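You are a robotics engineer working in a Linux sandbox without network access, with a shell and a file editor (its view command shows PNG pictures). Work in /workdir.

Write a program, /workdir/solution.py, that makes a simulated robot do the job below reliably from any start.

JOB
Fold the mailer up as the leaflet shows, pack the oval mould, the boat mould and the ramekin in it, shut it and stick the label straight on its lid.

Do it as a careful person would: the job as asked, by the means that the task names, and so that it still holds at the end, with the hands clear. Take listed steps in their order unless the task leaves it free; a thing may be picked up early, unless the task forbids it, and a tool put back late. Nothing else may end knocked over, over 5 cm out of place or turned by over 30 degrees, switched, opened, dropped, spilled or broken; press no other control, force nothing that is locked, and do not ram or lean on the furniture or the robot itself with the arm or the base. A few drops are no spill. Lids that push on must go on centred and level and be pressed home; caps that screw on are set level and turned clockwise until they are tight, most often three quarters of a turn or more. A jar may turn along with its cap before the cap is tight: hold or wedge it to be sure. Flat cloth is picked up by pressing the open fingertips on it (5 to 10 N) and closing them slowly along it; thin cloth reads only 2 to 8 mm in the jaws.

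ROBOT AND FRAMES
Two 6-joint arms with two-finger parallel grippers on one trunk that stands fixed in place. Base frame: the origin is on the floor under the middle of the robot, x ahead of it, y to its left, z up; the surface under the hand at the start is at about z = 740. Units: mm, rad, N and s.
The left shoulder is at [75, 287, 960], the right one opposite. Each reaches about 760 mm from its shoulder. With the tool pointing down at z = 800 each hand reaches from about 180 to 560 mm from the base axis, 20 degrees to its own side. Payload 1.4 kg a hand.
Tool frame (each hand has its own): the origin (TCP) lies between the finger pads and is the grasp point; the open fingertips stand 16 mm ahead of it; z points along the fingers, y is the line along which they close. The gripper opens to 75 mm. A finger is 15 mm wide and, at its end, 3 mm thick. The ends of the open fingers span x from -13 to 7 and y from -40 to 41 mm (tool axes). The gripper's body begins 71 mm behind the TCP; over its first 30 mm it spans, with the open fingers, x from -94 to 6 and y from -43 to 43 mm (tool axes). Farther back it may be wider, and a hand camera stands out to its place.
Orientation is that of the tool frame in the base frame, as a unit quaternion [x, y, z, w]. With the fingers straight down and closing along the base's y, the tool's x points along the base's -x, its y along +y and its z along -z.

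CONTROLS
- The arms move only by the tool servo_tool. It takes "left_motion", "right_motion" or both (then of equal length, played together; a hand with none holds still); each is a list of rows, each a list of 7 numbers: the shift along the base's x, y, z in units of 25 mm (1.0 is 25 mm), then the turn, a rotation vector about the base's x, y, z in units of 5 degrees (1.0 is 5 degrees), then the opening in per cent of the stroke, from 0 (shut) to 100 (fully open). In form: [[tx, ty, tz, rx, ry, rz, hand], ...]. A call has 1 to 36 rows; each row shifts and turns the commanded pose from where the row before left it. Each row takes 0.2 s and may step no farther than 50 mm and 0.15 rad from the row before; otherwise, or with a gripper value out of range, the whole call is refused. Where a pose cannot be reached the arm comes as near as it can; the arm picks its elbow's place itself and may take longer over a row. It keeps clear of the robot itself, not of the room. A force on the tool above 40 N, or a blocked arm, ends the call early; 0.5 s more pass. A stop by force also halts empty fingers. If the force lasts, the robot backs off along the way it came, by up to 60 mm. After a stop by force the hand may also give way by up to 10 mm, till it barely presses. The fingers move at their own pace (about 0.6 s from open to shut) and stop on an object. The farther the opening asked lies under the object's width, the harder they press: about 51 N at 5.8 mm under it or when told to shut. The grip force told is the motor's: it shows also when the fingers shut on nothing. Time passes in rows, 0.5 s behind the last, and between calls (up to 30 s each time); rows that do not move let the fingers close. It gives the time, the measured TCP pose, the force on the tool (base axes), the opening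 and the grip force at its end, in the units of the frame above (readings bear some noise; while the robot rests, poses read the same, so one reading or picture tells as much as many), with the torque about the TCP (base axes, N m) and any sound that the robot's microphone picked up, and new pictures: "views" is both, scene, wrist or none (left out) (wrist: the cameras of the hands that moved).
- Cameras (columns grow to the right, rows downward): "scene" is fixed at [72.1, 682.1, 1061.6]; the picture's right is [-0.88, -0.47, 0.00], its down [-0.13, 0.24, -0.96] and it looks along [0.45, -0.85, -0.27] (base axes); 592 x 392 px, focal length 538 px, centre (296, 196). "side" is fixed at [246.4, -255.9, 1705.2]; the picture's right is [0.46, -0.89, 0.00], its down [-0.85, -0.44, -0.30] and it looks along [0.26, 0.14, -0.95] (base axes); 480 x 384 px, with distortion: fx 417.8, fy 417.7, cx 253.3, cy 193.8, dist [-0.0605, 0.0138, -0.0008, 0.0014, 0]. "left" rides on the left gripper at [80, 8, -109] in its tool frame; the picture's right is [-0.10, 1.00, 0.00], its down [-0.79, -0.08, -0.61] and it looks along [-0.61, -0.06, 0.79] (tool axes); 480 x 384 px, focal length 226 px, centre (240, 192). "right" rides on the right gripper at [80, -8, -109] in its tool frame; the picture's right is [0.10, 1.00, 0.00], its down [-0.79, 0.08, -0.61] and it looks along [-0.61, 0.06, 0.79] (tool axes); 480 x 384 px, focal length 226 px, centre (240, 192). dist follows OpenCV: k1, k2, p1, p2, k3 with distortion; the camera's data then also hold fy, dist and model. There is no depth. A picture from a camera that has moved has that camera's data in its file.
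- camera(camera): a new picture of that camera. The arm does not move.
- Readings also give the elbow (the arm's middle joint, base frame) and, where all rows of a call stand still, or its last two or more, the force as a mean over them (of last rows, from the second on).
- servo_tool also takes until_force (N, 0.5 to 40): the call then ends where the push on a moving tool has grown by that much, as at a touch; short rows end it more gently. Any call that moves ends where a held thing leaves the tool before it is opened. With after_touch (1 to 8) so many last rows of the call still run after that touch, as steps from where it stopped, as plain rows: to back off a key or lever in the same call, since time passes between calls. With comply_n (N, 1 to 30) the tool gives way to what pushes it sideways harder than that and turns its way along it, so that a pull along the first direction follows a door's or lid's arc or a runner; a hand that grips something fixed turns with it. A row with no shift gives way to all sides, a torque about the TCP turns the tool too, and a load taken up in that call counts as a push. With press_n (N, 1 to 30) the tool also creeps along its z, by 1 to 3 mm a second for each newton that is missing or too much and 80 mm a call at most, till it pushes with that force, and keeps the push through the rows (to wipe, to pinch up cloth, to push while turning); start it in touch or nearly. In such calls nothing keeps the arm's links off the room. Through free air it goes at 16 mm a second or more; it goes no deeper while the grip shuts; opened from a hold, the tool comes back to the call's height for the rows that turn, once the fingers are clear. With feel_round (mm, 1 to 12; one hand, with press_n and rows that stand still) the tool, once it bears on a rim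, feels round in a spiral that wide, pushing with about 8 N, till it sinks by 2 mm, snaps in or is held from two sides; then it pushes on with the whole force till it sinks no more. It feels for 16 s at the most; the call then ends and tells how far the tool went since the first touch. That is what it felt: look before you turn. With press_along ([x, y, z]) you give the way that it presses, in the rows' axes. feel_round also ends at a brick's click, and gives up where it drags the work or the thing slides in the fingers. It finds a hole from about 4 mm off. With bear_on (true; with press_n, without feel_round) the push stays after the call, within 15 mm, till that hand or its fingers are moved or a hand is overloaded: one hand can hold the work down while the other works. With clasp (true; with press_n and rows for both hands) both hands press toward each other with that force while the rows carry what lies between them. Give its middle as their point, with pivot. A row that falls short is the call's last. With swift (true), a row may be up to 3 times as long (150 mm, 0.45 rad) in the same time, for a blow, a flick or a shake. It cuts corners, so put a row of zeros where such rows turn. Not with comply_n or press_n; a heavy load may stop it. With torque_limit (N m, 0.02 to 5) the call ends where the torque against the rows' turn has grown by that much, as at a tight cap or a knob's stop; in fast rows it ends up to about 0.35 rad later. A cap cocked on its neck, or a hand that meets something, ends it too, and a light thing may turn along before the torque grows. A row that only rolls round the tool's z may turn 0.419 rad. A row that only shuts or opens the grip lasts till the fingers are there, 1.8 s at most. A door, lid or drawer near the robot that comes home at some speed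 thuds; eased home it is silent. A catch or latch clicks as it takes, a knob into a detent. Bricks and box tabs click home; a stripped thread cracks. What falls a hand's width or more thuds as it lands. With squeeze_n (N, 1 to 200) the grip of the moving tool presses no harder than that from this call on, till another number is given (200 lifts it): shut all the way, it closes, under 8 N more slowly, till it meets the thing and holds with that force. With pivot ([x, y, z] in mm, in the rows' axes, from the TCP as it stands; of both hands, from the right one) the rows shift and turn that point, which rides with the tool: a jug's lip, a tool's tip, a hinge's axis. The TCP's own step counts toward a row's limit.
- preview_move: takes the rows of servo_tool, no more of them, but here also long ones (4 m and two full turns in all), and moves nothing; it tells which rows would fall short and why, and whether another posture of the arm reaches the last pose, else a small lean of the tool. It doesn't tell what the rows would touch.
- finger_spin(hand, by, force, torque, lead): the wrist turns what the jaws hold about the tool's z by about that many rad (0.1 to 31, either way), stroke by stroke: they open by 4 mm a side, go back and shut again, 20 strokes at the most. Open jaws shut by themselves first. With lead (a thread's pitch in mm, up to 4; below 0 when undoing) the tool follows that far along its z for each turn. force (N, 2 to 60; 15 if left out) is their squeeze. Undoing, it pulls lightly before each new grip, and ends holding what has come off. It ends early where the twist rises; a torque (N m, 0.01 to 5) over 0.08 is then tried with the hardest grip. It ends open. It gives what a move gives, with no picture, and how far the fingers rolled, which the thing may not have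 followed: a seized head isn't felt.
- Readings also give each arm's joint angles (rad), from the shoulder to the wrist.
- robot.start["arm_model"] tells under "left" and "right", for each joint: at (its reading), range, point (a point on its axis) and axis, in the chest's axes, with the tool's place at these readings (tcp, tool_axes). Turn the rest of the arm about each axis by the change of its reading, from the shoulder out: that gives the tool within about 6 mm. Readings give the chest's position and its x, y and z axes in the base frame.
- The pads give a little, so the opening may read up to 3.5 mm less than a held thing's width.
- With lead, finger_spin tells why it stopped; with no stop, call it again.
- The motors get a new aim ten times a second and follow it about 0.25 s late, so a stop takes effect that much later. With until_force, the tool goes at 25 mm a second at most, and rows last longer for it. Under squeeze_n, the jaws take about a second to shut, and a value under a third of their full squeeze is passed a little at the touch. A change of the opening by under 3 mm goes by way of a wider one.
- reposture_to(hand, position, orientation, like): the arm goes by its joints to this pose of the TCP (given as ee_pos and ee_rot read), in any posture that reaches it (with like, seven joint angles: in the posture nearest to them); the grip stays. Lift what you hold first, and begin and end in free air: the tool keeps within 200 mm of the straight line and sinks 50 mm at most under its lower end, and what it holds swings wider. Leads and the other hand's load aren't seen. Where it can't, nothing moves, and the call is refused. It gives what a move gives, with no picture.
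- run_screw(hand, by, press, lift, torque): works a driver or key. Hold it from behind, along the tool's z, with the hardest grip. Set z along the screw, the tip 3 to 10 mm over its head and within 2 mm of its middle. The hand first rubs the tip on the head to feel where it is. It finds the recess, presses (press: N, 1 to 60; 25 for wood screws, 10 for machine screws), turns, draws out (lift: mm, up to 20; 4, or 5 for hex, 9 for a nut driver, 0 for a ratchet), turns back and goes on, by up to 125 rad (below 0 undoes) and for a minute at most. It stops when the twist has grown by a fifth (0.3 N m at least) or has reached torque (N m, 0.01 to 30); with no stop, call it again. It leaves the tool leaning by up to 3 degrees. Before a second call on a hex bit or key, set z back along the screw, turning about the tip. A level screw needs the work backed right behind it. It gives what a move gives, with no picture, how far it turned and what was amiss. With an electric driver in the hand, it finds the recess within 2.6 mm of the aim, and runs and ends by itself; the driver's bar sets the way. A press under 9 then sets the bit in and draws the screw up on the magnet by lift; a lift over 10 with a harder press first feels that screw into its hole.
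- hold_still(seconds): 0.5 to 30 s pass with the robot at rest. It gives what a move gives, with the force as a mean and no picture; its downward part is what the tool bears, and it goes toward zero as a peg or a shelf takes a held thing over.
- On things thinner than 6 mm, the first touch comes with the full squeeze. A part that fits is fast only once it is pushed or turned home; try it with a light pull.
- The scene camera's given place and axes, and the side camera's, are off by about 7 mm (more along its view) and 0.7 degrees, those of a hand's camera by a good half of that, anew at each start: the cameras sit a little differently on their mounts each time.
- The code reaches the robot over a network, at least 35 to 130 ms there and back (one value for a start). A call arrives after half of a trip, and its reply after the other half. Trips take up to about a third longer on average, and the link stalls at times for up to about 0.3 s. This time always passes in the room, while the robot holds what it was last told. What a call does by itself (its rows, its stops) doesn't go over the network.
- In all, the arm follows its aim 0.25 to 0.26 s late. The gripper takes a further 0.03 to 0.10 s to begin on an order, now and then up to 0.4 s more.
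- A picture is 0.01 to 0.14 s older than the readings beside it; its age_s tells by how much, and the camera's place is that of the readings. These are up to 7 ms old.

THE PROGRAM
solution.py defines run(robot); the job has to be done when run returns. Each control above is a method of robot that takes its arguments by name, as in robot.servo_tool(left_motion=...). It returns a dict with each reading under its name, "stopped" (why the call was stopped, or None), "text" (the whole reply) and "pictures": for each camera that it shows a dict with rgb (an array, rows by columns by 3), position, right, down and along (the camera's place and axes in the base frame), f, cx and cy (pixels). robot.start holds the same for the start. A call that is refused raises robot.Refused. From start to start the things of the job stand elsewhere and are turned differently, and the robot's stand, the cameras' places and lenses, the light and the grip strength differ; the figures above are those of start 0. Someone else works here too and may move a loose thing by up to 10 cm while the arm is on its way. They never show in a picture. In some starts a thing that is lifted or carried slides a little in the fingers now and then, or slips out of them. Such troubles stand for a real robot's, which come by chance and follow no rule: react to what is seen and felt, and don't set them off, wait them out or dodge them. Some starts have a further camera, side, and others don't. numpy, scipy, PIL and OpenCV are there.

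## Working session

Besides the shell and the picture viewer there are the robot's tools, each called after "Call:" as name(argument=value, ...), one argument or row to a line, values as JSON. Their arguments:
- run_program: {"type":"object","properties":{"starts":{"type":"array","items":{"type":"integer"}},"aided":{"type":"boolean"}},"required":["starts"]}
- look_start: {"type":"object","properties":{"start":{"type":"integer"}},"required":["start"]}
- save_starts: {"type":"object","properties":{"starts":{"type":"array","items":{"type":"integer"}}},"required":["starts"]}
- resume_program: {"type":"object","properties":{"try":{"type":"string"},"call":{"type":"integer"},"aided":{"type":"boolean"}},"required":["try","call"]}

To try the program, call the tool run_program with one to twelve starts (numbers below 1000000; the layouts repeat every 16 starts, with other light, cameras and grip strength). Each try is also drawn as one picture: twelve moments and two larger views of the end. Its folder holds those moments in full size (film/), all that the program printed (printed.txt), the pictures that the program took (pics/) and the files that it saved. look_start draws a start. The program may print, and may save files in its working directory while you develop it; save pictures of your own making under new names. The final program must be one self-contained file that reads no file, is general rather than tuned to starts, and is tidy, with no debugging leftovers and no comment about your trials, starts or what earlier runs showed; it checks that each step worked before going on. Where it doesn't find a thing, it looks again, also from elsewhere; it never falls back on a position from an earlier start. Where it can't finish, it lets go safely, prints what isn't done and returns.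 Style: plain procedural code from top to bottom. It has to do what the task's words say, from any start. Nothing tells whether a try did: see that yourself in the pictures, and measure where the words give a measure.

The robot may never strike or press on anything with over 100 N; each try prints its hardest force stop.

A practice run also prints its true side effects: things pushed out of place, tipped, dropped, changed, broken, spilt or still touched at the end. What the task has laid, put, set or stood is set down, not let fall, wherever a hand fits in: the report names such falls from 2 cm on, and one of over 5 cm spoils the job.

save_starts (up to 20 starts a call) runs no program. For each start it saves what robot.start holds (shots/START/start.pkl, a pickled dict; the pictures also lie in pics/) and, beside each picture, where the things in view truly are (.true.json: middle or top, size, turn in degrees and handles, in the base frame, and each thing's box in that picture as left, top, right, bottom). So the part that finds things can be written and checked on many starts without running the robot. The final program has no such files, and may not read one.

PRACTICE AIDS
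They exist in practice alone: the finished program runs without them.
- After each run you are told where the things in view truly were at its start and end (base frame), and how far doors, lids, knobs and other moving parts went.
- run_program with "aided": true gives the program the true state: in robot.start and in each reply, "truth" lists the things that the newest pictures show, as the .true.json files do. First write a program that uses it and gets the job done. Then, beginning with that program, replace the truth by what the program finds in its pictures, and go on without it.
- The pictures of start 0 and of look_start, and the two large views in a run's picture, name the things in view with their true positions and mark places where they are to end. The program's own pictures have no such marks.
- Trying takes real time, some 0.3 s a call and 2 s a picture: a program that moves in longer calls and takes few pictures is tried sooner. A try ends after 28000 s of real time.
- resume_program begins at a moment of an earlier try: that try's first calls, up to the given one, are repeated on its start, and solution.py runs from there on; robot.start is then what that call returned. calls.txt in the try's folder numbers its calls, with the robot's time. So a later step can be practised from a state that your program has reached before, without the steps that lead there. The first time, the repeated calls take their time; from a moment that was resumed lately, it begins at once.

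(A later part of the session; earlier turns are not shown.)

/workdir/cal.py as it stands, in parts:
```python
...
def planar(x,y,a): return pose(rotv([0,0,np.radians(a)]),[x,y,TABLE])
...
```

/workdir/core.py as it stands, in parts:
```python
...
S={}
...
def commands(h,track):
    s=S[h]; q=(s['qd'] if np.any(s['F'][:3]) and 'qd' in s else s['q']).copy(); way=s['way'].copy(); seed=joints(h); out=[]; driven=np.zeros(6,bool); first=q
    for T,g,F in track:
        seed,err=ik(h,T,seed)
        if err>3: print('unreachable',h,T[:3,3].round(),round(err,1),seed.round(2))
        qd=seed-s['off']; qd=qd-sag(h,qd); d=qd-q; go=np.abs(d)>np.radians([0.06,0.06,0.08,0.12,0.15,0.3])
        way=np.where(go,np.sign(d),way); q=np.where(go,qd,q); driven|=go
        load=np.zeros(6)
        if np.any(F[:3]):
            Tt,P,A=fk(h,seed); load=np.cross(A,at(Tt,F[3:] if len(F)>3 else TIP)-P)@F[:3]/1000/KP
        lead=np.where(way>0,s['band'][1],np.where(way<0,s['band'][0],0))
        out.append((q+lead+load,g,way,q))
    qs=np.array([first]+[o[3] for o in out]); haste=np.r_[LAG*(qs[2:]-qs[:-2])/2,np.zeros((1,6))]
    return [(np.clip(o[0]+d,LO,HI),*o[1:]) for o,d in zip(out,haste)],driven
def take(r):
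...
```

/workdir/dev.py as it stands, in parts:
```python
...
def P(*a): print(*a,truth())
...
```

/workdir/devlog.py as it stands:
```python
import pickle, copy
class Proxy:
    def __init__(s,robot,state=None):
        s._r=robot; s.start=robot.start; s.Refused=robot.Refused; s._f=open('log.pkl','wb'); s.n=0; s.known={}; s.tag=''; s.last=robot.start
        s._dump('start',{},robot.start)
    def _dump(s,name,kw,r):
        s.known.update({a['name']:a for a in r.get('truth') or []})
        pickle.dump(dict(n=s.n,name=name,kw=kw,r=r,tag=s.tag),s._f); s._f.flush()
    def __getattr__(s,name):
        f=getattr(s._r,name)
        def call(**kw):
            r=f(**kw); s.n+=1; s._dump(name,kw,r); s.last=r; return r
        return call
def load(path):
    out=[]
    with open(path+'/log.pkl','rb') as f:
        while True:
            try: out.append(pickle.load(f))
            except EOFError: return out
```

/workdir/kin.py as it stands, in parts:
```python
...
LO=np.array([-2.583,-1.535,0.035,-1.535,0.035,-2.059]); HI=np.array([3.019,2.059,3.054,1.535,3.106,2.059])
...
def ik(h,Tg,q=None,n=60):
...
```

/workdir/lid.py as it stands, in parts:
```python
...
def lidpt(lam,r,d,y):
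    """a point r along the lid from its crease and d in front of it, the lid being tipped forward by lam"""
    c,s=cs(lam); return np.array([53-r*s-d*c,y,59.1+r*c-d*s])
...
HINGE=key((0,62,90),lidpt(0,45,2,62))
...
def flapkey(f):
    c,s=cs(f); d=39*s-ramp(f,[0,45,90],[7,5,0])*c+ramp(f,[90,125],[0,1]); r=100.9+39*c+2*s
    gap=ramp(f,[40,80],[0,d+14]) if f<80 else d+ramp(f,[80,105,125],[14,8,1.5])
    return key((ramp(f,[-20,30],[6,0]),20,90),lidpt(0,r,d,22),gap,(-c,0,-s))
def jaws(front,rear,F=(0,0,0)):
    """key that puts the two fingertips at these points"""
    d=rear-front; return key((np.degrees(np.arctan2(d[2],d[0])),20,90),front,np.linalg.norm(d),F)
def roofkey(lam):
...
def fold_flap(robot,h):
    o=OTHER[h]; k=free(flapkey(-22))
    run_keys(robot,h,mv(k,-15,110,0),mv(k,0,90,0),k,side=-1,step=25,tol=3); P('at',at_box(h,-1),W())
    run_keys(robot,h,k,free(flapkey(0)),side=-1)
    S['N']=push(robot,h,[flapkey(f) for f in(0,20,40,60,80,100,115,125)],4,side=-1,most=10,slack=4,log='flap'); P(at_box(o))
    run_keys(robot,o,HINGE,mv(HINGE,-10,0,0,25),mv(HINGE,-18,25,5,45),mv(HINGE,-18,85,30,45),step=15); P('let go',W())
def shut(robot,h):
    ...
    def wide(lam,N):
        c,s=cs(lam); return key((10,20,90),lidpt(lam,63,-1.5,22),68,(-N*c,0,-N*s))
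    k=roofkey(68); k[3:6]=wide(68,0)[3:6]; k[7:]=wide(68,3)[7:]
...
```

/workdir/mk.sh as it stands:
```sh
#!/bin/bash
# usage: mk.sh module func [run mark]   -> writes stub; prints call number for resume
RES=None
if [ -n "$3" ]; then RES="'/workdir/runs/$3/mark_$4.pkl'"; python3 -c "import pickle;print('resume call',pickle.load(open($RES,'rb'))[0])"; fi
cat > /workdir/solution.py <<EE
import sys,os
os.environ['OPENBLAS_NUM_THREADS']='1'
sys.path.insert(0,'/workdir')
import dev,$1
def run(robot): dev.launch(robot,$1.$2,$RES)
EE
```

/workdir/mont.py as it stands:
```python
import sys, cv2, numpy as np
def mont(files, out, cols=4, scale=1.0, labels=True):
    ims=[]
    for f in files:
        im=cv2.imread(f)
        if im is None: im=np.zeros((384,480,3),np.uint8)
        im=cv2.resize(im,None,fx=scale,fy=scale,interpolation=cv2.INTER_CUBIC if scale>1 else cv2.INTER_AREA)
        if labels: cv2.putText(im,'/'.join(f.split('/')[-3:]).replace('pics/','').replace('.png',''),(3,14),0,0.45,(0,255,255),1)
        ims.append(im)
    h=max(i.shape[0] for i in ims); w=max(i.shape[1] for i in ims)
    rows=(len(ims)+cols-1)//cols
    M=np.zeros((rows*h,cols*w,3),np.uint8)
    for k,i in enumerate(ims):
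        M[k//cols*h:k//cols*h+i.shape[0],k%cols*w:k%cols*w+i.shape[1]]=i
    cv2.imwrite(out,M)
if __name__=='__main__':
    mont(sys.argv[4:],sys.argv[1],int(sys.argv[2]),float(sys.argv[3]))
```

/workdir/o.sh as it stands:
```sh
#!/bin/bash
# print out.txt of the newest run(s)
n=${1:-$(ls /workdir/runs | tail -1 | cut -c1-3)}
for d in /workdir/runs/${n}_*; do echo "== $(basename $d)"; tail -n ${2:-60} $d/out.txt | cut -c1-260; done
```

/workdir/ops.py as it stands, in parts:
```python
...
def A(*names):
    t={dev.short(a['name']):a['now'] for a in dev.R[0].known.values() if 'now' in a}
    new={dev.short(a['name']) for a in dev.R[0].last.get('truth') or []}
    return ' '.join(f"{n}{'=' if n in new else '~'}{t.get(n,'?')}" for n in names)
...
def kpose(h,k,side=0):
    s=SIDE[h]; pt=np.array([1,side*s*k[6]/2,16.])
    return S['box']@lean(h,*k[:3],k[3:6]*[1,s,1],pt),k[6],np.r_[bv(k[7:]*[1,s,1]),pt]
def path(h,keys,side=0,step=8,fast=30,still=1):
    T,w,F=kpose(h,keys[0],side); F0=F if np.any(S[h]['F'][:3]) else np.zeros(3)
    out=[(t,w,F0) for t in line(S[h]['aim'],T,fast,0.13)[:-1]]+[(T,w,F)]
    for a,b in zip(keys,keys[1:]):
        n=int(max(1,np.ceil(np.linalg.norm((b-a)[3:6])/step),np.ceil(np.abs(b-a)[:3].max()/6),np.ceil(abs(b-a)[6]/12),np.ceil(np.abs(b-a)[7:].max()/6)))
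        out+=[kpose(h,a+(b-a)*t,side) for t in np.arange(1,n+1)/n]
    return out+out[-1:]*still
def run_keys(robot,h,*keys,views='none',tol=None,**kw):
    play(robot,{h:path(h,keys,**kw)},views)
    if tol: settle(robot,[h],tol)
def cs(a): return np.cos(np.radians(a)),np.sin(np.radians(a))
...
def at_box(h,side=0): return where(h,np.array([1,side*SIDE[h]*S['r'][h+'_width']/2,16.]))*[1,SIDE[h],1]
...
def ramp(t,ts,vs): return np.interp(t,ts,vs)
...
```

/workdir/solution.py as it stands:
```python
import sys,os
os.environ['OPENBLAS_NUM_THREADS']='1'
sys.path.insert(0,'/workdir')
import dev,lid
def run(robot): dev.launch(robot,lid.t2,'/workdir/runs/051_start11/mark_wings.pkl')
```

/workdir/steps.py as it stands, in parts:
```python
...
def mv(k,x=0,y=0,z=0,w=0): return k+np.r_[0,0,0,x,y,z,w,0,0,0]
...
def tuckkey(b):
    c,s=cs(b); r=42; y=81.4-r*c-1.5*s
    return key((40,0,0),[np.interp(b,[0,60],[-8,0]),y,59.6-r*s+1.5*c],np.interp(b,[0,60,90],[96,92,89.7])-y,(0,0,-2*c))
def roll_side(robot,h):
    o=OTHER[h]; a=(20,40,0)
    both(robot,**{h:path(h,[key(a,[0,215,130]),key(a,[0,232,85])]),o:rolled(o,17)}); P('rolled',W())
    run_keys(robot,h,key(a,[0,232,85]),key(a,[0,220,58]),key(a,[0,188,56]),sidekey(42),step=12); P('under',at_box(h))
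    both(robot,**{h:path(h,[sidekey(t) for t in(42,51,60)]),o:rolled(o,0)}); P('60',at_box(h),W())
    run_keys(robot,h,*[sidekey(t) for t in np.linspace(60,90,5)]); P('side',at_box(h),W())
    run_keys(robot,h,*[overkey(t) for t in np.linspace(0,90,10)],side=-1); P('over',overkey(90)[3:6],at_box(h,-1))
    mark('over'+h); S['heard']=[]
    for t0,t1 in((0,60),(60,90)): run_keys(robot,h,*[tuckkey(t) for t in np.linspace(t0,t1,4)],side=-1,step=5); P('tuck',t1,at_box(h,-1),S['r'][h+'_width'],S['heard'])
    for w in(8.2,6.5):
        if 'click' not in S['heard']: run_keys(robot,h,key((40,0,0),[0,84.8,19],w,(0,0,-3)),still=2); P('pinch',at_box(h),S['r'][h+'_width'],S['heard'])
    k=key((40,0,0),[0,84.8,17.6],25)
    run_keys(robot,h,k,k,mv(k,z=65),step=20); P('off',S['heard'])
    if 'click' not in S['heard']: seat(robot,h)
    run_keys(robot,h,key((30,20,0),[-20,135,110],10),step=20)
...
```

Call:
resume_program(
  try="051_start11",
  call=170,
  aided=true,
)

```text
start 11: the program ran to its end; ended at 419 s after 28 calls; force stops 0; side effects: sb box on the floor; picture: runs/052_start11/film.png
truly, at the start (base frame, mm): mailer middle [427.0, -25.0, 741.0], turned -90.0 degrees; oval mould middle [450.0, -374.0, 749.0], turned -26.0 degrees; mailer inside top [431.0, -25.0, 743.0], turned -90.0 degrees; boat mould middle [470.0, 304.0, 748.0], turned 167.0 degrees; ramekin middle [577.0, 300.0, 751.0], turned 129.0 degrees; label middle [524.0, -355.0, 815.0], turned -90.0 degrees; mailer right front ear middle [348.0, -132.0, 741.0], turned to -0.0 degrees (shut 90.0, open 0.0); mailer left front ear middle [348.0, 83.0, 741.0], turned to -0.0 degrees (shut 90.0, open 0.0); mailer right wall top middle [427.0, -174.0, 741.0], turned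 to -0.0 degrees (shut 90.0, open 0.0); mailer right outer wall middle [427.0, -142.0, 741.0], turned to -0.0 degrees (shut 90.0, open 0.0); mailer right inner wall middle [427.0, -206.0, 741.0], turned to -0.0 degrees (shut 90.0, open 0.0); mailer left wall top middle [427.0, 125.0, 741.0], turned to -0.0 degrees (shut 90.0, open 0.0); mailer left outer wall middle [427.0, 93.0, 741.0], turned to -0.0 degrees (shut 90.0, open 0.0); mailer left inner wall middle [427.0, 157.0, 741.0], turned to -0.0 degrees (shut 90.0, open 0.0); mailer front wall middle [347.0, -24.0, 741.0], turned to -0.0 degrees (shut 90.0, open 0.0); mailer right back ear middle [506.0, -132.0, 741.0], turned to 0.0 degrees (shut 90.0, open 0.0)
truly, at the end (base frame, mm): mailer middle [360.0, 67.0, 55.0], turned -39.0 degrees; oval mould middle [450.0, -374.0, 749.0], turned -26.0 degrees; mailer inside top [361.0, 68.0, 51.0], turned -39.0 degrees; boat mould middle [470.0, 304.0, 748.0], turned 167.0 degrees; ramekin middle [577.0, 300.0, 751.0], turned 129.0 degrees; label middle [524.0, -355.0, 815.0], turned -90.0 degrees; plain silver cup middle [418.0, 400.0, 753.0], turned -128.0 degrees; fluted gold cup middle [494.0, 400.0, 753.0], turned -128.0 degrees; plain silver cup middle [418.0, 475.0, 753.0], turned -141.0 degrees; fluted gold cup middle [494.0, 475.0, 753.0], turned -141.0 degrees; label feeder middle [569.0, -355.0, 777.0], turned -90.0 degrees; plain silver cup middle [418.0, 550.0, 753.0], turned -154.0 degrees; fluted gold cup middle [494.0, 550.0, 753.0], turned -154.0 degrees; cone drip cover middle [640.0, 545.0, 759.0], turned 180.0 degrees
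truly, parts that move: mailer right front ear turns from 90 (shut) to 0 (open) degrees: -0 at the start, -0 to 89.5 on the way, 89.4 at the end; mailer left front ear turns from 90 (shut) to 0 (open) degrees: -0 at the start, -41.8 to 163.4 on the way, 86 at the end; mailer right wall top turns from 90 (shut) to 0 (open) degrees: -0 at the start, -0 to 98.9 on the way, 84.6 at the end; mailer right outer wall turns from 90 (shut) to 0 (open) degrees: -0 at the start, -0 to 90 on the way, 89.5 at the end; mailer right inner wall turns from 90 (shut) to 0 (open) degrees: -0 at the start, -0 to 111.1 on the way, 94.7 at the end; mailer left wall top turns from 90 (shut) to 0 (open) degrees: -0 at the start, -0 to 98.7 on the way, 52.3 at the end; mailer left outer wall turns from 90 (shut) to 0 (open) degrees: -0 at the start, -0 to 90.1 on the way, 43.6 at the end; mailer left inner wall turns from 90 (shut) to 0 (open) degrees: -0 at the start, -0 to 109.8 on the way, 61.5 at the end
```

```bash
cd /workdir; ./o.sh "" 80
```

```text
== 052_start11
172 off front~? back=90.1 lid=0.8 Lbear=89 Linner=62 Louter=50 Ltop=53 Lwing=172 Rtop=85 Rwing=97 back=90 @[405.0, 15.0, 743.0] 4 t2
176 at [ 75.   20.6 194.2] front~? back=90.1 lid=0.7 Lfear=86 @[405.0, 15.0, 743.0] 4 t2
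178 flap [ 45.4  22.  197.3] [ 44.1  22.  196.7] N 4 lag -1.5 flap=12 @[404.0, 15.0, 742.0] 4 t0
179 flap [ 31.9  22.  191.2] [ 40.7  21.6 196.4] N 3.8 lag 10.1 flap=14 @[403.0, 15.0, 741.0] 3 t0
180 flap [ 31.9  22.  191.2] [ 39.4  21.2 196.3] N 5.1 lag 9.1  @[403.0, 15.0, 742.0] 3 t0
181 flap [ 31.9  22.  191.2] [ 36.2  21.  196.1] N 6.2 lag 6.4  @[402.0, 16.0, 742.0] 2 t0
182 flap [ 20.9  22.  181.2] [ 21.2  21.  189.8] N 7.0 lag 7.4 flap=36 @[398.0, 16.0, 742.0] 1 t0
183 flap [ 20.9  22.  181.2] [ 19.5  20.9 188.7] N 8.3 lag 5.6 flap=37 @[398.0, 16.0, 742.0] 1 t0
184 flap [ 20.9  22.  181.2] [ 18.   20.2 188.2] N 9.2 lag 4.4 flap=39 @[398.0, 16.0, 742.0] 1 t0
185 flap [ 14.8  22.  168.7] [ 39.3  16.4 157.9] N 10.0 lag -6.5 flap=21 lid=-2 @[397.0, 15.0, 741.0] 0 t0
186 flap [ 14.3  22.  155.2] [ 45.   17.3 152.8] N 8.6 lag -7.6 flap=25 @[397.0, 14.0, 741.0] 1 t0
187 flap [ 16.9  22.  145.3] [ 48.4  15.8 145.7] N 6.7 lag -12.8 flap=28 @[397.0, 14.0, 742.0] 1 t0
188 flap [ 20.1  22.  139.3] [ 49.4  15.9 143.7] N 3.3 lag -13.0  @[397.0, 14.0, 742.0] 1 t0
188 [ 45.3  54.1 109.3]  @[397.0, 14.0, 742.0] 1 t0
189 let go front~? back=90.3 lid=2.0 Louter=44 Lwing=105 flap=19 lid=2 @[392.0, 13.0, 742.0] -4 t0
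189 MARK flap
190 close 20 [ 20.   20.   90.   -5.4  22.  123.   34.5] [-22.2  28.2 107.3] [ 10.5  27.8 116.8] Lwing=103 Rbear=90 Rinner=95 Router=90 @[359.0, 13.0, 745.0] -2 t21
191 close 35 [ 35.   20.   90.  -19.9  22.  105.7  34.5] [-33.5  32.9  89.3] [ -4.6  32.2 107.3]  @[360.0, 67.0, 55.0] 51 t92
192 close 55 [ 38.4  20.   90.  -31.5  22.   78.   36. ] [-36.5  32.2  59.7] [-7.6 31.8 80.9]  @[360.0, 67.0, 55.0] 51 t92
193 close 68 [ 41.8  20.   90.  -33.5  22.   58.5  38.5] [-31.6  29.2  47.3] [-2.4 29.  73.4]  @[360.0, 67.0, 55.0] 51 t92
194 wide [-23.7  29.3  64. ]  @[360.0, 67.0, 55.0] 51 t92
195 shut [-48.5  44.3  16.8] []  @[360.0, 67.0, 55.0] 51 t92
196 done front~? back~91.3 lid~1.8  @[360.0, 67.0, 55.0] 51 t92
198 front~? back~91.3 lid~1.8  @[360.0, 67.0, 55.0] 51 t92
198 MARK end
198 END real 63 cpu 2 sim None
```

```bash
cd /workdir; python3 - <<'E'
s=open('core.py').read()
s=s.replace("    return [(np.clip(o[0]+d,LO,HI)","    over=np.max([np.maximum(o[0]-HI,LO-o[0]) for o in out],0)\n    if over.max()>0.02: print('CLIP',h,np.degrees(np.maximum(over,0)).round())\n    return [(np.clip(o[0]+d,LO,HI)")
open('core.py','w').write(s)
E
cat > t1.py <<'E'
from lid import *
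for x in (380,408):
  B=planar(x,10,3); S['box']=B
  for a in((0,20),(15,20),(0,40),(15,40)):
    print(x,a,[int(np.degrees(ik(R,kpose(R,np.r_[a,flapkey(f)[2:]],-1)[0])[0][3])) for f in(-22,0,40,80,125)])
E
python3 t1.py; grep -n STOP runs/052*/calls.txt | head; sed -n '138,146p' runs/052*/calls.txt;  sed -n '138,146p' runs/051*/calls.txt
```

```text
380 (0, 20) [80, 77, 69, 65, 58]
380 (15, 20) [52, 51, 47, 44, 37]
380 (0, 40) [56, 55, 48, 45, 38]
380 (15, 40) [34, 33, 28, 26, 19]
408 (0, 20) [87, 87, 74, 71, 63]
408 (15, 20) [56, 55, 49, 47, 40]
408 (0, 40) [63, 60, 53, 50, 43]
408 (15, 40) [37, 36, 31, 29, 22]
138 302.3 s servo_tool
139 307.0 s servo_tool
140 309.9 s servo_tool
141 312.0 s servo_tool
142 313.0 s servo_tool
143 314.2 s servo_tool
144 315.4 s servo_tool
145 317.4 s servo_tool
146 321.3 s servo_tool
138 301.0 s servo_tool
139 305.7 s servo_tool
140 308.6 s servo_tool
141 310.9 s servo_tool
142 311.9 s servo_tool
143 313.1 s servo_tool
144 314.5 s servo_tool
145 316.5 s servo_tool
146 320.4 s servo_tool
```

```bash
cd /workdir; sed -i 's/key((ramp(f,\[-20,30\],\[6,0\]),20,90)/key((ramp(f,[40,90],[8,0]),36,90)/; s/np.arctan2(d\[2\],d\[0\])),20,90)/np.arctan2(d[2],d[0])),36,90)/; s/key((10,20,90),lidpt(lam,63/key((10,36,90),lidpt(lam,63/' lid.py; ./mk.sh lid t 047_start11 ears
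```

```text
resume call 106
```

Call:
resume_program(
  try="047_start11",
  call=106,
  aided=true,
)

```text
start 11: the program ran to its end; ended at 414 s after 86 calls; force stops 0; side effects: none; picture: runs/053_start11/film.png
truly, at the start (base frame, mm): mailer middle [427.0, -25.0, 741.0], turned -90.0 degrees; oval mould middle [450.0, -374.0, 749.0], turned -26.0 degrees; mailer inside top [431.0, -25.0, 743.0], turned -90.0 degrees; boat mould middle [470.0, 304.0, 748.0], turned 167.0 degrees; ramekin middle [577.0, 300.0, 751.0], turned 129.0 degrees; label middle [524.0, -355.0, 815.0], turned -90.0 degrees; mailer right front ear middle [348.0, -132.0, 741.0], turned to -0.0 degrees (shut 90.0, open 0.0); mailer left front ear middle [348.0, 83.0, 741.0], turned to -0.0 degrees (shut 90.0, open 0.0); mailer right wall top middle [427.0, -174.0, 741.0], turned to -0.0 degrees (shut 90.0, open 0.0); mailer right outer wall middle [427.0, -142.0, 741.0], turned to -0.0 degrees (shut 90.0, open 0.0); mailer right inner wall middle [427.0, -206.0, 741.0], turned to -0.0 degrees (shut 90.0, open 0.0); mailer left wall top middle [427.0, 125.0, 741.0], turned to -0.0 degrees (shut 90.0, open 0.0); mailer left outer wall middle [427.0, 93.0, 741.0], turned to -0.0 degrees (shut 90.0, open 0.0); mailer left inner wall middle [427.0, 157.0, 741.0], turned to -0.0 degrees (shut 90.0, open 0.0); mailer front wall middle [347.0, -24.0, 741.0], turned to -0.0 degrees (shut 90.0, open 0.0); mailer right back ear middle [506.0, -132.0, 741.0], turned to 0.0 degrees (shut 90.0, open 0.0)
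truly, at the end (base frame, mm): mailer middle [718.0, 277.0, 139.0], turned -135.0 degrees; oval mould middle [450.0, -374.0, 749.0], turned -26.0 degrees; boat mould middle [470.0, 304.0, 748.0], turned 167.0 degrees; ramekin middle [577.0, 300.0, 751.0], turned 129.0 degrees; label middle [524.0, -355.0, 815.0], turned -90.0 degrees; plain silver cup middle [418.0, 400.0, 753.0], turned -128.0 degrees; fluted gold cup middle [494.0, 400.0, 753.0], turned -128.0 degrees; label feeder middle [569.0, -355.0, 777.0], turned -90.0 degrees; plain silver cup middle [418.0, 475.0, 753.0], turned -141.0 degrees; fluted gold cup middle [494.0, 475.0, 753.0], turned -141.0 degrees; plain silver cup middle [418.0, 550.0, 753.0], turned -154.0 degrees; fluted gold cup middle [494.0, 550.0, 753.0], turned -154.0 degrees; leaflet middle [849.0, -15.0, 873.0], turned -90.0 degrees
truly, parts that move: mailer right front ear turns from 90 (shut) to 0 (open) degrees: -0 at the start, -0 to 89.7 on the way, 89.4 at the end; mailer left front ear turns from 90 (shut) to 0 (open) degrees: -0 at the start, -41.8 to 165.6 on the way, 86.7 at the end; mailer right wall top turns from 90 (shut) to 0 (open) degrees: -0 at the start, -0 to 99.1 on the way, 86.7 at the end; mailer right outer wall turns from 90 (shut) to 0 (open) degrees: -0 at the start, -0 to 90.2 on the way, 89.5 at the end; mailer right inner wall turns from 90 (shut) to 0 (open) degrees: -0 at the start, -0 to 107 on the way, 92.3 at the end; mailer left wall top turns from 90 (shut) to 0 (open) degrees: -0 at the start, -0 to 98.9 on the way, 52.3 at the end; mailer left outer wall turns from 90 (shut) to 0 (open) degrees: -0 at the start, -0 to 90.4 on the way, 42.9 at the end; mailer left inner wall turns from 90 (shut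) to 0 (open) degrees: -0 at the start, -0 to 112.5 on the way, 63.2 at the end
```

```bash
cd /workdir; ./o.sh "" 100 | grep -v -E "^[0-9]+ (rolled|under|60|side|ear|MARK|wing [41]|at|over|tuck 60|grip)"
```

```text
== 053_start11
114 STOP stopped in row 8 (right hand): the held thing left the tool; the comma
115 tuck 90 [ 8.  75.2 24.7] 9.5 [] Rinner=104 Rtop=76 @[403.0, 2.0, 741.0] 2 t0
116 pinch [ 7.1 81.  24. ] 8.9 []  @[402.0, 2.0, 741.0] 2 t0
117 pinch [ 6.1 80.8 23.5] 8.9 []  @[402.0, 2.0, 741.0] 2 t0
118 off [] Rinner=101 Rtop=78 @[401.0, 0.0, 742.0] 2 t0
119 seat [ 3.3 64.5 50.9] ['click'] Rinner=92 Rtop=87 Rwing=-2 @[400.0, 1.0, 741.0] 2 t0
120 off ['click']  @[400.0, 0.0, 742.0] 2 t0
132 off front=90.6 back~86.7 lid~? Lfear=87 @[403.0, -5.0, 742.0] 1 t0
139 STOP stopped in row 8 (left hand): the held thing left the tool; the comman
140 tuck 90 [ 6.7 74.5 24.1] 9.0 [] Linner=112 Ltop=67 @[405.0, -8.0, 741.0] 0 t0
141 pinch [ 5.6 79.6 22.6] 8.9 []  @[405.0, -8.0, 741.0] 1 t0
142 pinch [ 5.6 79.6 22.6] 8.9 []  @[405.0, -8.0, 741.0] 1 t0
143 off [] Lfear=87 Linner=64 Ltop=53 @[400.0, 4.0, 746.0] 2 t2
144 seat [11.9 59.7 57. ] [] Lbear=95 Linner=73 Louter=53 Ltop=46 @[399.0, 0.0, 742.0] 2 t0
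145 off [] Lbear=90 Linner=64 @[399.0, 0.0, 742.0] 2 t0
151 lid [ 56.1  46.4 132.4] 2.1 front~90.5 back~86.7 lid=5.1 Louter=50 lid=5 @[407.0, 3.0, 742.0] 1 t0
154 wing 90 [ 17.4  83.  112.1  43.3] [ 17.2  83.8 108. ] 43.4 Ltop=54 Lwing=81 @[398.0, 1.0, 742.0] 4 t0
157 flat 5.0  @[408.0, -3.0, 742.0] 1 t0
158 hinge [ 51.3  53.9 113.5] 4.4  @[409.0, -2.0, 742.0] 1 t0
162 wing 90 [ 17.4  83.  112.1  43.3] [ 10.4  82.8 109.8] 43.7 Rwing=87 lid=1 @[408.0, 0.0, 742.0] 1 t0
165 flat 5.1  @[410.0, 3.0, 743.0] 1 t1
166 off front~90.5 back=89.5 lid=1.3 Rwing=97 @[411.0, 3.0, 742.0] 2 t0
170 flap [ 45.4  22.  197.3] [ 42.9  20.1 195.7] N 4 lag -2.9 flap=14 @[411.0, 3.0, 741.0] 2 t0
171 flap [ 31.9  22.  191.2] [ 37.3  19.6 194.4] N 3.7 lag 6.2 flap=20 @[411.0, 3.0, 741.0] 2 t0
172 flap [ 31.9  22.  191.2] [ 36.9  19.8 194.2] N 4.3 lag 5.7  @[411.0, 3.0, 741.0] 2 t0
173 flap [ 31.9  22.  191.2] [ 36.3  20.1 193.9] N 4.9 lag 5.1  @[411.0, 3.0, 741.0] 2 t0
174 flap [ 20.9  22.  181.2] [ 30.   19.6 185.4] N 5.4 lag 8.0 back=90 flap=26 @[408.0, 3.0, 741.0] 0 t0
175 flap [ 20.9  22.  181.2] [ 29.6  19.8 185. ] N 6.4 lag 7.5  @[408.0, 3.0, 741.0] 0 t0
176 flap [ 20.9  22.  181.2] [ 29.4  19.5 185.1] N 7.3 lag 7.5  @[408.0, 3.0, 741.0] 0 t0
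177 flap [ 14.8  22.  168.7] [ 30.   21.5 170.3] N 8.3 lag 4.2 flap=43 @[407.0, 3.0, 741.0] -1 t0
178 flap [ 14.8  22.  168.7] [ 29.9  21.5 170.3] N 9.0 lag 4.2  @[407.0, 3.0, 741.0] -1 t0
179 flap [ 14.8  22.  168.7] [ 29.9  21.5 170.3] N 9.8 lag 4.2  @[407.0, 3.0, 741.0] -1 t0
180 flap [ 14.3  22.  155.2] [ 46.2  22.7 148.8] N 10.0 lag -11.9 flap=29 @[407.0, 3.0, 741.0] 0 t0
181 flap [ 16.9  22.  145.3] [ 49.9  23.4 142.6] N 7.3 lag -16.3 flap=31 @[407.0, 2.0, 741.0] 0 t0
182 flap [ 20.1  22.  139.3] [ 49.5  22.8 140.7] N 3.3 lag -15.6  @[407.0, 2.0, 741.0] 0 t0
182 [ 46.   56.1 113. ]  @[407.0, 2.0, 741.0] 0 t0
183 let go front~90.5 back=89.1 lid=1.4 Louter=43 Lwing=106 flap=21 @[399.0, 2.0, 741.0] -8 t0
184 close 20 [ 20.   36.   90.   -5.4  22.  123.   34.5] [-26.6  38.3  96.5] [  6.3  37.9 105.2] Lwing=103 @[302.0, 21.0, 700.0] -27 t42
185 close 35 [ 35.   36.   90.  -19.9  22.  105.7  34.5] [-34.1  40.5  80.1] [-4.8 39.8 97.3]  @[719.0, 277.0, 139.0] -44 t112
186 close 55 [ 38.4  36.   90.  -31.5  22.   78.   36. ] [-34.3  37.8  61.8] [-5.3 37.5 83.2]  @[718.0, 277.0, 139.0] -45 t112
187 close 68 [ 41.8  36.   90.  -33.5  22.   58.5  38.5] [-29.6  36.2  49. ] [-0.9 36.3 74.3]  @[718.0, 277.0, 139.0] -45 t112
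188 wide [-25.4  30.4  66.5]  @[718.0, 277.0, 139.0] -45 t112
189 shut [-51.1  53.6  13.6] []  @[718.0, 277.0, 139.0] -45 t112
190 done front~90.5 back~91.3 lid~0.1  @[718.0, 277.0, 139.0] -45 t112
192 front~90.5 back~91.3 lid~0.1  @[718.0, 277.0, 139.0] -45 t112
192 END real 298 cpu 5 sim None
```

```bash
cd /workdir; cat > /tmp/a.py <<'E'
import sys; sys.path.insert(0,'/workdir')
import devlog,numpy as np
np.set_printoptions(precision=2,suppress=True,linewidth=200)
for e in devlog.load('runs/053_start11'):
    if 152<=e['n']<=154 or 167<=e['n']<=182:
        r=e['r']
        if 'right_ft_force' in r:
            t={a['name']:a for a in r.get('truth') or []}
            f=t.get('mailer tuck flap',{})
            print(e['n'],'R',r['right_ft_force'],r['right_moment'],'L',r['left_ft_force'],f.get('centre'),f.get('now'))
print(f)
E
python3 /tmp/a.py; ls runs/053*/film; python3 mont.py /tmp/m.png 2 1.4 runs/053*/film/08* runs/053*/film/09*
```

```text
152 R [6.4, 2.5, 4.3] [0.06, 0.15, -0.04] L [-1.0, 0.9, 2.2] [456.0, 4.0, 924.0] 1.0
153 R [4.4, 0.6, 4.7] [0.26, -0.03, 0.25] L [10.6, 4.2, -1.8] [452.0, 4.0, 924.0] 1.0
154 R [5.7, -0.2, 6.7] [0.21, 0.15, 0.16] L [-7.1, 3.3, 0.9] [447.0, 4.0, 925.0] 1.0
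167 R [-9.2, -4.6, -2.8] [0.03, 0.08, 0.05] L [-0.5, -0.7, 6.1] [462.0, 5.0, 925.0] 1.0
168 R [3.3, 1.7, 0.1] [0.09, 0.12, -0.02] L [-0.6, 1.6, 6.8] [462.0, 5.0, 925.0] 1.0
169 R [9.6, 3.5, 1.9] [0.01, 0.05, 0.07] L [-1.5, -0.2, 6.5] [462.0, 5.0, 925.0] 1.0
170 R [10.5, 3.3, 2.6] [0.01, -0.05, 0.09] L [-2.3, 1.0, 6.9] [455.0, 5.0, 924.0] 14.1
171 R [11.1, 3.2, 4.2] [0.0, 0.08, 0.09] L [-3.7, 0.7, 7.6] [451.0, 4.0, 923.0] 20.5
172 R [9.5, 1.7, 3.0] [0.07, -0.01, 0.06] L [-3.3, 1.2, 7.1] [451.0, 4.0, 923.0] 20.5
173 R [9.7, 2.4, 2.9] [0.02, -0.1, 0.05] L [-3.6, 1.1, 7.2] [451.0, 4.0, 923.0] 20.6
174 R [-2.6, -2.1, 3.0] [0.01, -0.15, -0.01] L [-2.2, 1.8, 7.3] [444.0, 3.0, 922.0] 26.4
175 R [-3.2, -1.4, 4.1] [-0.02, -0.09, -0.05] L [-2.4, 1.0, 7.7] [444.0, 3.0, 922.0] 26.4
176 R [1.5, -1.0, 6.8] [-0.04, -0.15, -0.02] L [-3.8, 1.2, 6.8] [444.0, 3.0, 922.0] 26.4
177 R [-1.8, -2.0, 7.0] [0.0, 0.23, -0.06] L [-2.9, 1.2, 7.0] [436.0, 3.0, 917.0] 42.8
178 R [0.6, -1.5, 8.3] [0.04, 0.2, -0.02] L [-2.8, 0.9, 7.5] [436.0, 3.0, 917.0] 42.5
179 R [1.8, -0.8, 10.4] [0.0, 0.24, -0.03] L [-3.0, 2.0, 7.3] [436.0, 3.0, 917.0] 42.4
180 R [3.0, 0.7, 8.0] [-0.1, 0.34, -0.01] L [-2.7, 1.0, 7.6] [441.0, 2.0, 921.0] 28.8
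181 R [4.2, 0.7, 5.5] [-0.07, 0.33, 0.03] L [-2.6, 0.4, 7.8] [441.0, 2.0, 921.0] 30.8
182 R [0.4, -0.9, 4.7] [-0.19, 0.19, -0.02] L [-1.7, 1.2, 7.3] [441.0, 2.0, 921.0] 30.7
{'name': 'mailer tuck flap', 'centre': [441.0, 2.0, 921.0], 'handles': [[432.0, 2.0, 936.0]], 'moves': 'turns', 'axis': [-0.01, -1.0, 0.0], 'pivot': [455.0, 2.0, 899.0], 'now': 30.7, 'shut_open': [90.0, 0.0]}
00_222s.png
01_235s.png
02_248s.png
03_282s.png
04_298s.png
05_314s.png
06_332s.png
07_349s.png
08_368s.png
09_410s.png
10_414s.png
11_414s.png
```

View /tmp/m.png

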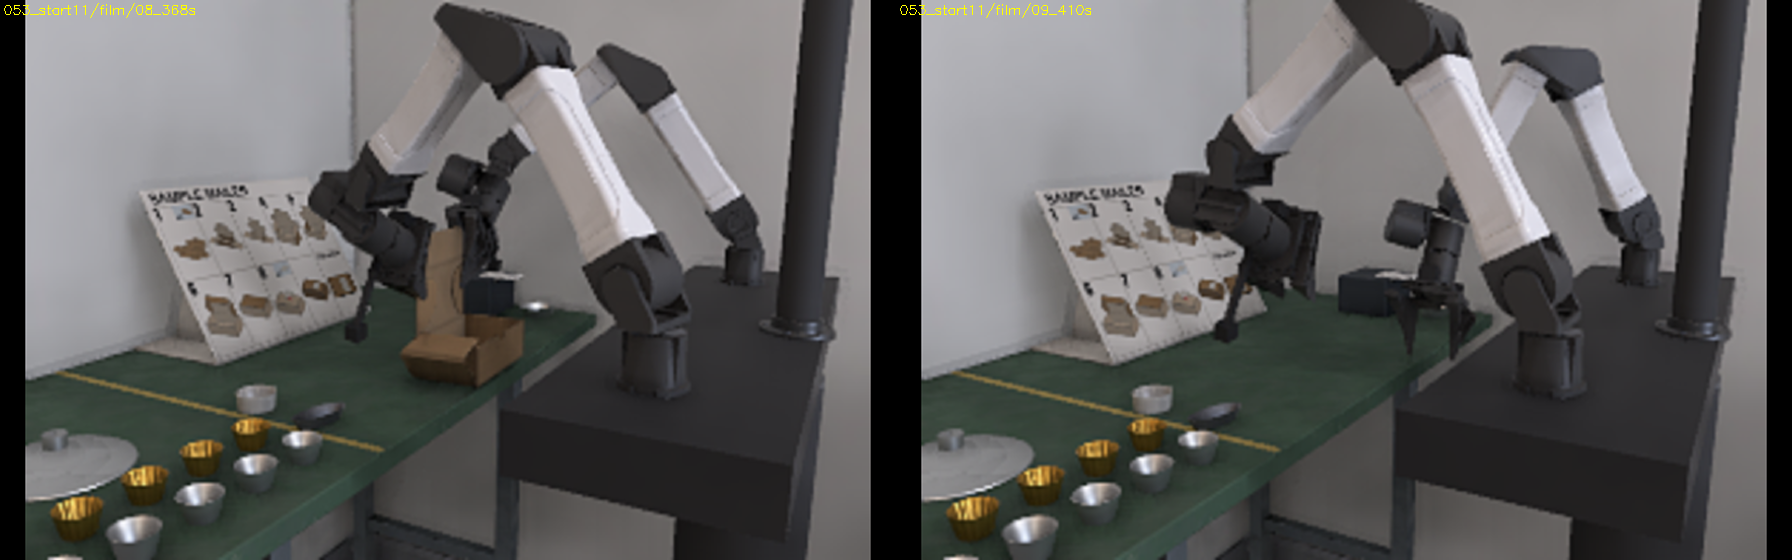

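```bash
cd /workdir; python3 - <<'E'
s=open('steps.py').read()
s=s.replace("np.interp(b,[0,60,90],[96,92,89.7])-y","np.interp(b,[0,60,90],[96,92,90.7])-y")
s=s.replace("for w in(8.2,6.5):","for w in(10.3,9.9,9.5,9.1):").replace("[0,84.8,19],w,(0,0,-3)),still=2)","[0,84.8,21],w,(0,0,-2)),still=1)").replace("P('pinch',at_box(h),S['r'][h+'_width'],S['heard'])","P('pinch',w,S['r'][h+'_width'],S['r'][h+'_grip_force'],S['heard'],A(h[0].upper()+'top'))")
open('steps.py','w').write(s)
s=open('lid.py').read()
s=s.replace("c,s=cs(f); d=39*s-ramp(f,[0,45,90],[7,5,0])*c+ramp(f,[90,125],[0,1]); r=100.9+39*c+2*s","c,s=cs(f); d=40*s-ramp(f,[0,45,90],[6,4,0])*c+ramp(f,[90,125],[0,1]); r=100.9+40*c+2*s")
s=s.replace("lidpt(0,r,d,22),gap","lidpt(3,r,d,22),gap")
a=s.index("    S['N']=push"); b=s.index("    run_keys(robot,o,HINGE,mv(HINGE,-10")
s=s[:a]+'''    def angle():
        p=at_box(h,-1)-lidpt(3,100.9,0,0); return np.degrees(np.arctan2(-p[0],p[2]))
    N=4; last=0; a=0
    for i in range(14):
        goal=min(a+25,125); k=lambda f:np.r_[flapkey(f)[:7],flapkey(f-10)[7:]*N]
        run_keys(robot,h,k(min(last,goal)),k(goal),side=-1); last=goal; was=a; a=angle(); P('flap',round(goal),round(a),N,at_box(h,-1),at_box(o),S['r'][h+'_width'])
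        if goal==125 and a>115: break
        N=min(9,N+(goal-a>12)*0.8-(goal-a<0)*0.5)
'''+s[b:]
open('lid.py','w').write(s)
E
./mk.sh lid t 047_start11 ears
```

```text
resume call 106
```

Call:
resume_program(
  try="047_start11",
  call=106,
  aided=true,
)

```text
start 11: the program ran to its end; ended at 426 s after 90 calls; force stops 0; side effects: none; picture: runs/054_start11/film.png
truly, at the start (base frame, mm): mailer middle [427.0, -25.0, 741.0], turned -90.0 degrees; oval mould middle [450.0, -374.0, 749.0], turned -26.0 degrees; mailer inside top [431.0, -25.0, 743.0], turned -90.0 degrees; boat mould middle [470.0, 304.0, 748.0], turned 167.0 degrees; ramekin middle [577.0, 300.0, 751.0], turned 129.0 degrees; label middle [524.0, -355.0, 815.0], turned -90.0 degrees; mailer right front ear middle [348.0, -132.0, 741.0], turned to -0.0 degrees (shut 90.0, open 0.0); mailer left front ear middle [348.0, 83.0, 741.0], turned to -0.0 degrees (shut 90.0, open 0.0); mailer right wall top middle [427.0, -174.0, 741.0], turned to -0.0 degrees (shut 90.0, open 0.0); mailer right outer wall middle [427.0, -142.0, 741.0], turned to -0.0 degrees (shut 90.0, open 0.0); mailer right inner wall middle [427.0, -206.0, 741.0], turned to -0.0 degrees (shut 90.0, open 0.0); mailer left wall top middle [427.0, 125.0, 741.0], turned to -0.0 degrees (shut 90.0, open 0.0); mailer left outer wall middle [427.0, 93.0, 741.0], turned to -0.0 degrees (shut 90.0, open 0.0); mailer left inner wall middle [427.0, 157.0, 741.0], turned to -0.0 degrees (shut 90.0, open 0.0); mailer front wall middle [347.0, -24.0, 741.0], turned to -0.0 degrees (shut 90.0, open 0.0); mailer right back ear middle [506.0, -132.0, 741.0], turned to 0.0 degrees (shut 90.0, open 0.0)
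truly, at the end (base frame, mm): mailer middle [398.0, 11.0, 741.0], turned -93.0 degrees; oval mould middle [450.0, -374.0, 749.0], turned -26.0 degrees; mailer inside top [402.0, 11.0, 743.0], turned -93.0 degrees; boat mould middle [470.0, 304.0, 748.0], turned 167.0 degrees; ramekin middle [577.0, 300.0, 751.0], turned 129.0 degrees; label middle [524.0, -355.0, 815.0], turned -90.0 degrees; mailer right lid wing middle [392.0, -63.0, 816.0], turned to 96.1 degrees (shut 90.0, open 0.0); mailer right wall top middle [394.0, -74.0, 799.0], turned to 94.1 degrees (shut 90.0, open 0.0); mailer left inner wall middle [404.0, 117.0, 799.0], turned to 62.2 degrees (shut 90.0, open 0.0); mailer left wall top middle [405.0, 143.0, 783.0], turned to 51.2 degrees (shut 90.0, open 0.0); mailer left lid wing middle [400.0, 84.0, 817.0], turned to 103.2 degrees (shut 90.0, open 0.0); mailer right outer wall middle [393.0, -77.0, 771.0], turned to 89.5 degrees (shut 90.0, open 0.0); mailer right inner wall middle [394.0, -70.0, 771.0], turned to 85.1 degrees (shut 90.0, open 0.0); mailer right back ear middle [422.0, -75.0, 769.0], turned to 89.5 degrees (shut 90.0, open 0.0); mailer tuck flap middle [359.0, 13.0, 886.0], turned to -17.8 degrees (shut 90.0, open 0.0); mailer left outer wall middle [404.0, 121.0, 761.0], turned to 41.3 degrees (shut 90.0, open 0.0)
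truly, parts that move: mailer right front ear turns from 90 (shut) to 0 (open) degrees: -0 at the start, -0 to 89.9 on the way, 89.4 at the end; mailer left front ear turns from 90 (shut) to 0 (open) degrees: -0 at the start, -41.8 to 164.1 on the way, 86.6 at the end; mailer right wall top turns from 90 (shut) to 0 (open) degrees: -0 at the start, -0 to 99.4 on the way, 94.1 at the end; mailer right outer wall turns from 90 (shut) to 0 (open) degrees: -0 at the start, -0 to 90.4 on the way, 89.5 at the end; mailer right inner wall turns from 90 (shut) to 0 (open) degrees: -0 at the start, -0 to 107.9 on the way, 85.1 at the end; mailer left wall top turns from 90 (shut) to 0 (open) degrees: -0 at the start, -0 to 97.9 on the way, 51.2 at the end; mailer left outer wall turns from 90 (shut) to 0 (open) degrees: -0 at the start, -0 to 90.4 on the way, 41.3 at the end; mailer left inner wall turns from 90 (shut) to 0 (open) degrees: -0 at the start, -0 to 108.4 on the way, 62.2 at the end
```

```bash
cd /workdir; ./o.sh "" 100 | grep -v -E "^[0-9]+ (rolled|under|60|side|ear|MARK|wing|at|over|tuck 60|grip|flat|lid)"
```

```text
== 054_start11
114 STOP stopped in row 8 (right hand): the held thing left the tool; the comma
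115 tuck 90 [ 2.5 77.1 19.6] 10.5 [] Rinner=108 Rtop=70 @[402.0, 0.0, 742.0] 2 t0
116 pinch 10.3 10.5 1.2 [] Rtop=70.4  @[402.0, 0.0, 742.0] 2 t0
117 pinch 9.9 9.9 0.1 [] Rtop=74.6 Rinner=105 Rtop=75 @[400.0, -1.0, 742.0] 1 t0
118 pinch 9.5 9.9 1.1 [] Rtop=76.3 Rinner=103 Rtop=76 @[399.0, -1.0, 742.0] 1 t0
119 pinch 9.1 9.4 2.6 [] Rtop=77.1  @[399.0, -1.0, 742.0] 1 t0
120 off []  @[399.0, -1.0, 742.0] 1 t0
121 seat [-1.5 65.3 49.3] ['click'] Rinner=85 Rtop=94 @[398.0, -1.0, 742.0] 1 t0
122 off ['click']  @[398.0, -1.0, 742.0] 1 t0
133 off front=90.8 back~85.4 lid~? Lfear=86 @[399.0, -5.0, 742.0] 1 t0
140 tuck 90 [ 6.8 73.7 26. ] 11.6 [] Lbear=90 Linner=105 Ltop=70 @[400.0, -6.0, 741.0] 0 t0
141 pinch 10.3 11.7 7.8 [] Ltop=69.7  @[400.0, -6.0, 741.0] 0 t0
142 pinch 9.9 11.6 7.9 [] Ltop=69.7  @[400.0, -6.0, 741.0] 0 t0
143 STOP stopped in row 2 (left hand): the held thing left the tool; the comman
144 pinch 9.5 12.8 0.0 [] Ltop=70.3 Linner=107 @[398.0, -3.0, 741.0] 1 t0
145 STOP stopped in row 2 (left hand): the held thing left the tool; the comman
146 pinch 9.1 12.8 0.4 [] Ltop=70.3  @[397.0, -2.0, 742.0] 1 t0
147 off [] Lfear=87 Linner=64 Louter=52 Ltop=53 @[397.0, 0.0, 743.0] 1 t1
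148 seat [ 5.9 61.3 58.2] [] Linner=74 Ltop=46 @[398.0, -3.0, 741.0] 1 t0
149 off [] Lbear=88 Linner=64 Ltop=49 @[397.0, -2.0, 742.0] 1 t0
163 hinge [ 51.7  59.1 107.5] 4.2  @[406.0, 5.0, 742.0] 1 t0
171 off front~90.5 back=89.1 lid=1.6 Rwing=96 @[410.0, 6.0, 742.0] 4 t1
175 flap 25 18 4 [ 34.6  18.6 201.2] [ 50.3  60.5 107.6] 0.2 flap=20 @[408.0, 6.0, 741.0] 3 t0
176 flap 43 26 4.0 [ 29.3  19.1 197.7] [ 50.2  60.4 107.6] 1.6 flap=27 @[408.0, 6.0, 741.0] 2 t0
177 flap 51 55 4.8 [ 12.3  18.8 184.6] [ 49.2  60.  107.7] 11.5 back=90 flap=55 @[406.0, 6.0, 742.0] 2 t0
178 flap 80 88 4.3 [ -4.6  22.1 162. ] [ 50.3  59.9 107.8] 53.1 flap=39 @[407.0, 5.0, 742.0] 2 t0
179 flap 113 91 3.8 [ 11.4  22.1 159.4] [ 53.8  59.6 107.3] 42.9 lid=4 @[409.0, 5.0, 745.0] 4 t4
180 flap 116 93 4.6 [ 19.3  20.3 158.5] [ 56.9  60.1 106.4] 41.1 lid=8 @[411.0, 4.0, 748.0] 5 t8
181 flap 118 96 5.3999999999999995 [ 22.8  19.  157.3] [ 58.9  60.9 106.9] 39.8 lid=10 @[411.0, 5.0, 750.0] 6 t10
182 flap 121 105 6.199999999999999 [ 28.4  18.4 154.8] [ 60.7  61.3 106.1] 38.2 lid=15 @[412.0, 5.0, 754.0] 7 t14
183 flap 125 108 6.999999999999999 [ 32.6  18.7 154.9] [ 60.9  61.5 105.9] 34.9  @[412.0, 5.0, 754.0] 7 t14
184 flap 125 109 7.799999999999999 [ 33.4  18.6 155. ] [ 61.3  62.3 105.9] 34.9  @[412.0, 5.0, 754.0] 7 t15
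185 flap 125 116 8.6 [ 34.7  18.1 153.4] [ 62.   62.5 105.6] 34.9 lid=17 @[412.0, 5.0, 756.0] 7 t16
186 let go front~90.5 back=88.5 lid=3.7 Ltop=52 Lwing=106 flap=43 lid=4 @[412.0, -2.0, 747.0] 14 t6
187 close 20 [ 20.   36.   90.   -5.4  22.  123.   34.5] [-13.1  29.3 112.1] [ 19.4  29.2 122.3] Lwing=104 back=91 flap=41 lid=12 @[391.0, 7.0, 741.0] 6 t0
188 close 35 [ 35.   36.   90.  -19.9  22.  105.7  34.5] [-18.   29.7 101.7] [ 10.3  29.7 121.2] flap=47 lid=23 @[390.0, 7.0, 742.0] 6 t0
189 close 55 [ 38.4  36.   90.  -31.5  22.   78.   36. ] [-6.  19.5 98.2] [ 20.   20.7 123.6] flap=58 @[396.0, 15.0, 741.0] 5 t0
190 close 68 [ 41.8  36.   90.  -33.5  22.   58.5  38.5] [-11.2  17.4  74.6] [ 15.5  18.1 103.3] flap=46 lid=43 @[413.0, 23.0, 741.0] 5 t0
191 wide [ 7.2 16.8 98.3] flap=22 lid=45 @[405.0, 23.0, 741.0] 4 t0
192 shut [ 0.5 16.5 62.5] [] flap=-60 lid=89 @[409.0, 25.0, 741.0] 3 t0
193 STOP stopped in row 5 (right hand): the held thing left the tool; the comma
194 done front~90.5 back~91.3 lid~55.1 Linner=62 flap=-18 @[398.0, 11.0, 741.0] -3 t0
196 front~90.5 back~91.3 lid~55.1  @[398.0, 11.0, 741.0] -3 t0
196 END real 305 cpu 5 sim None
```

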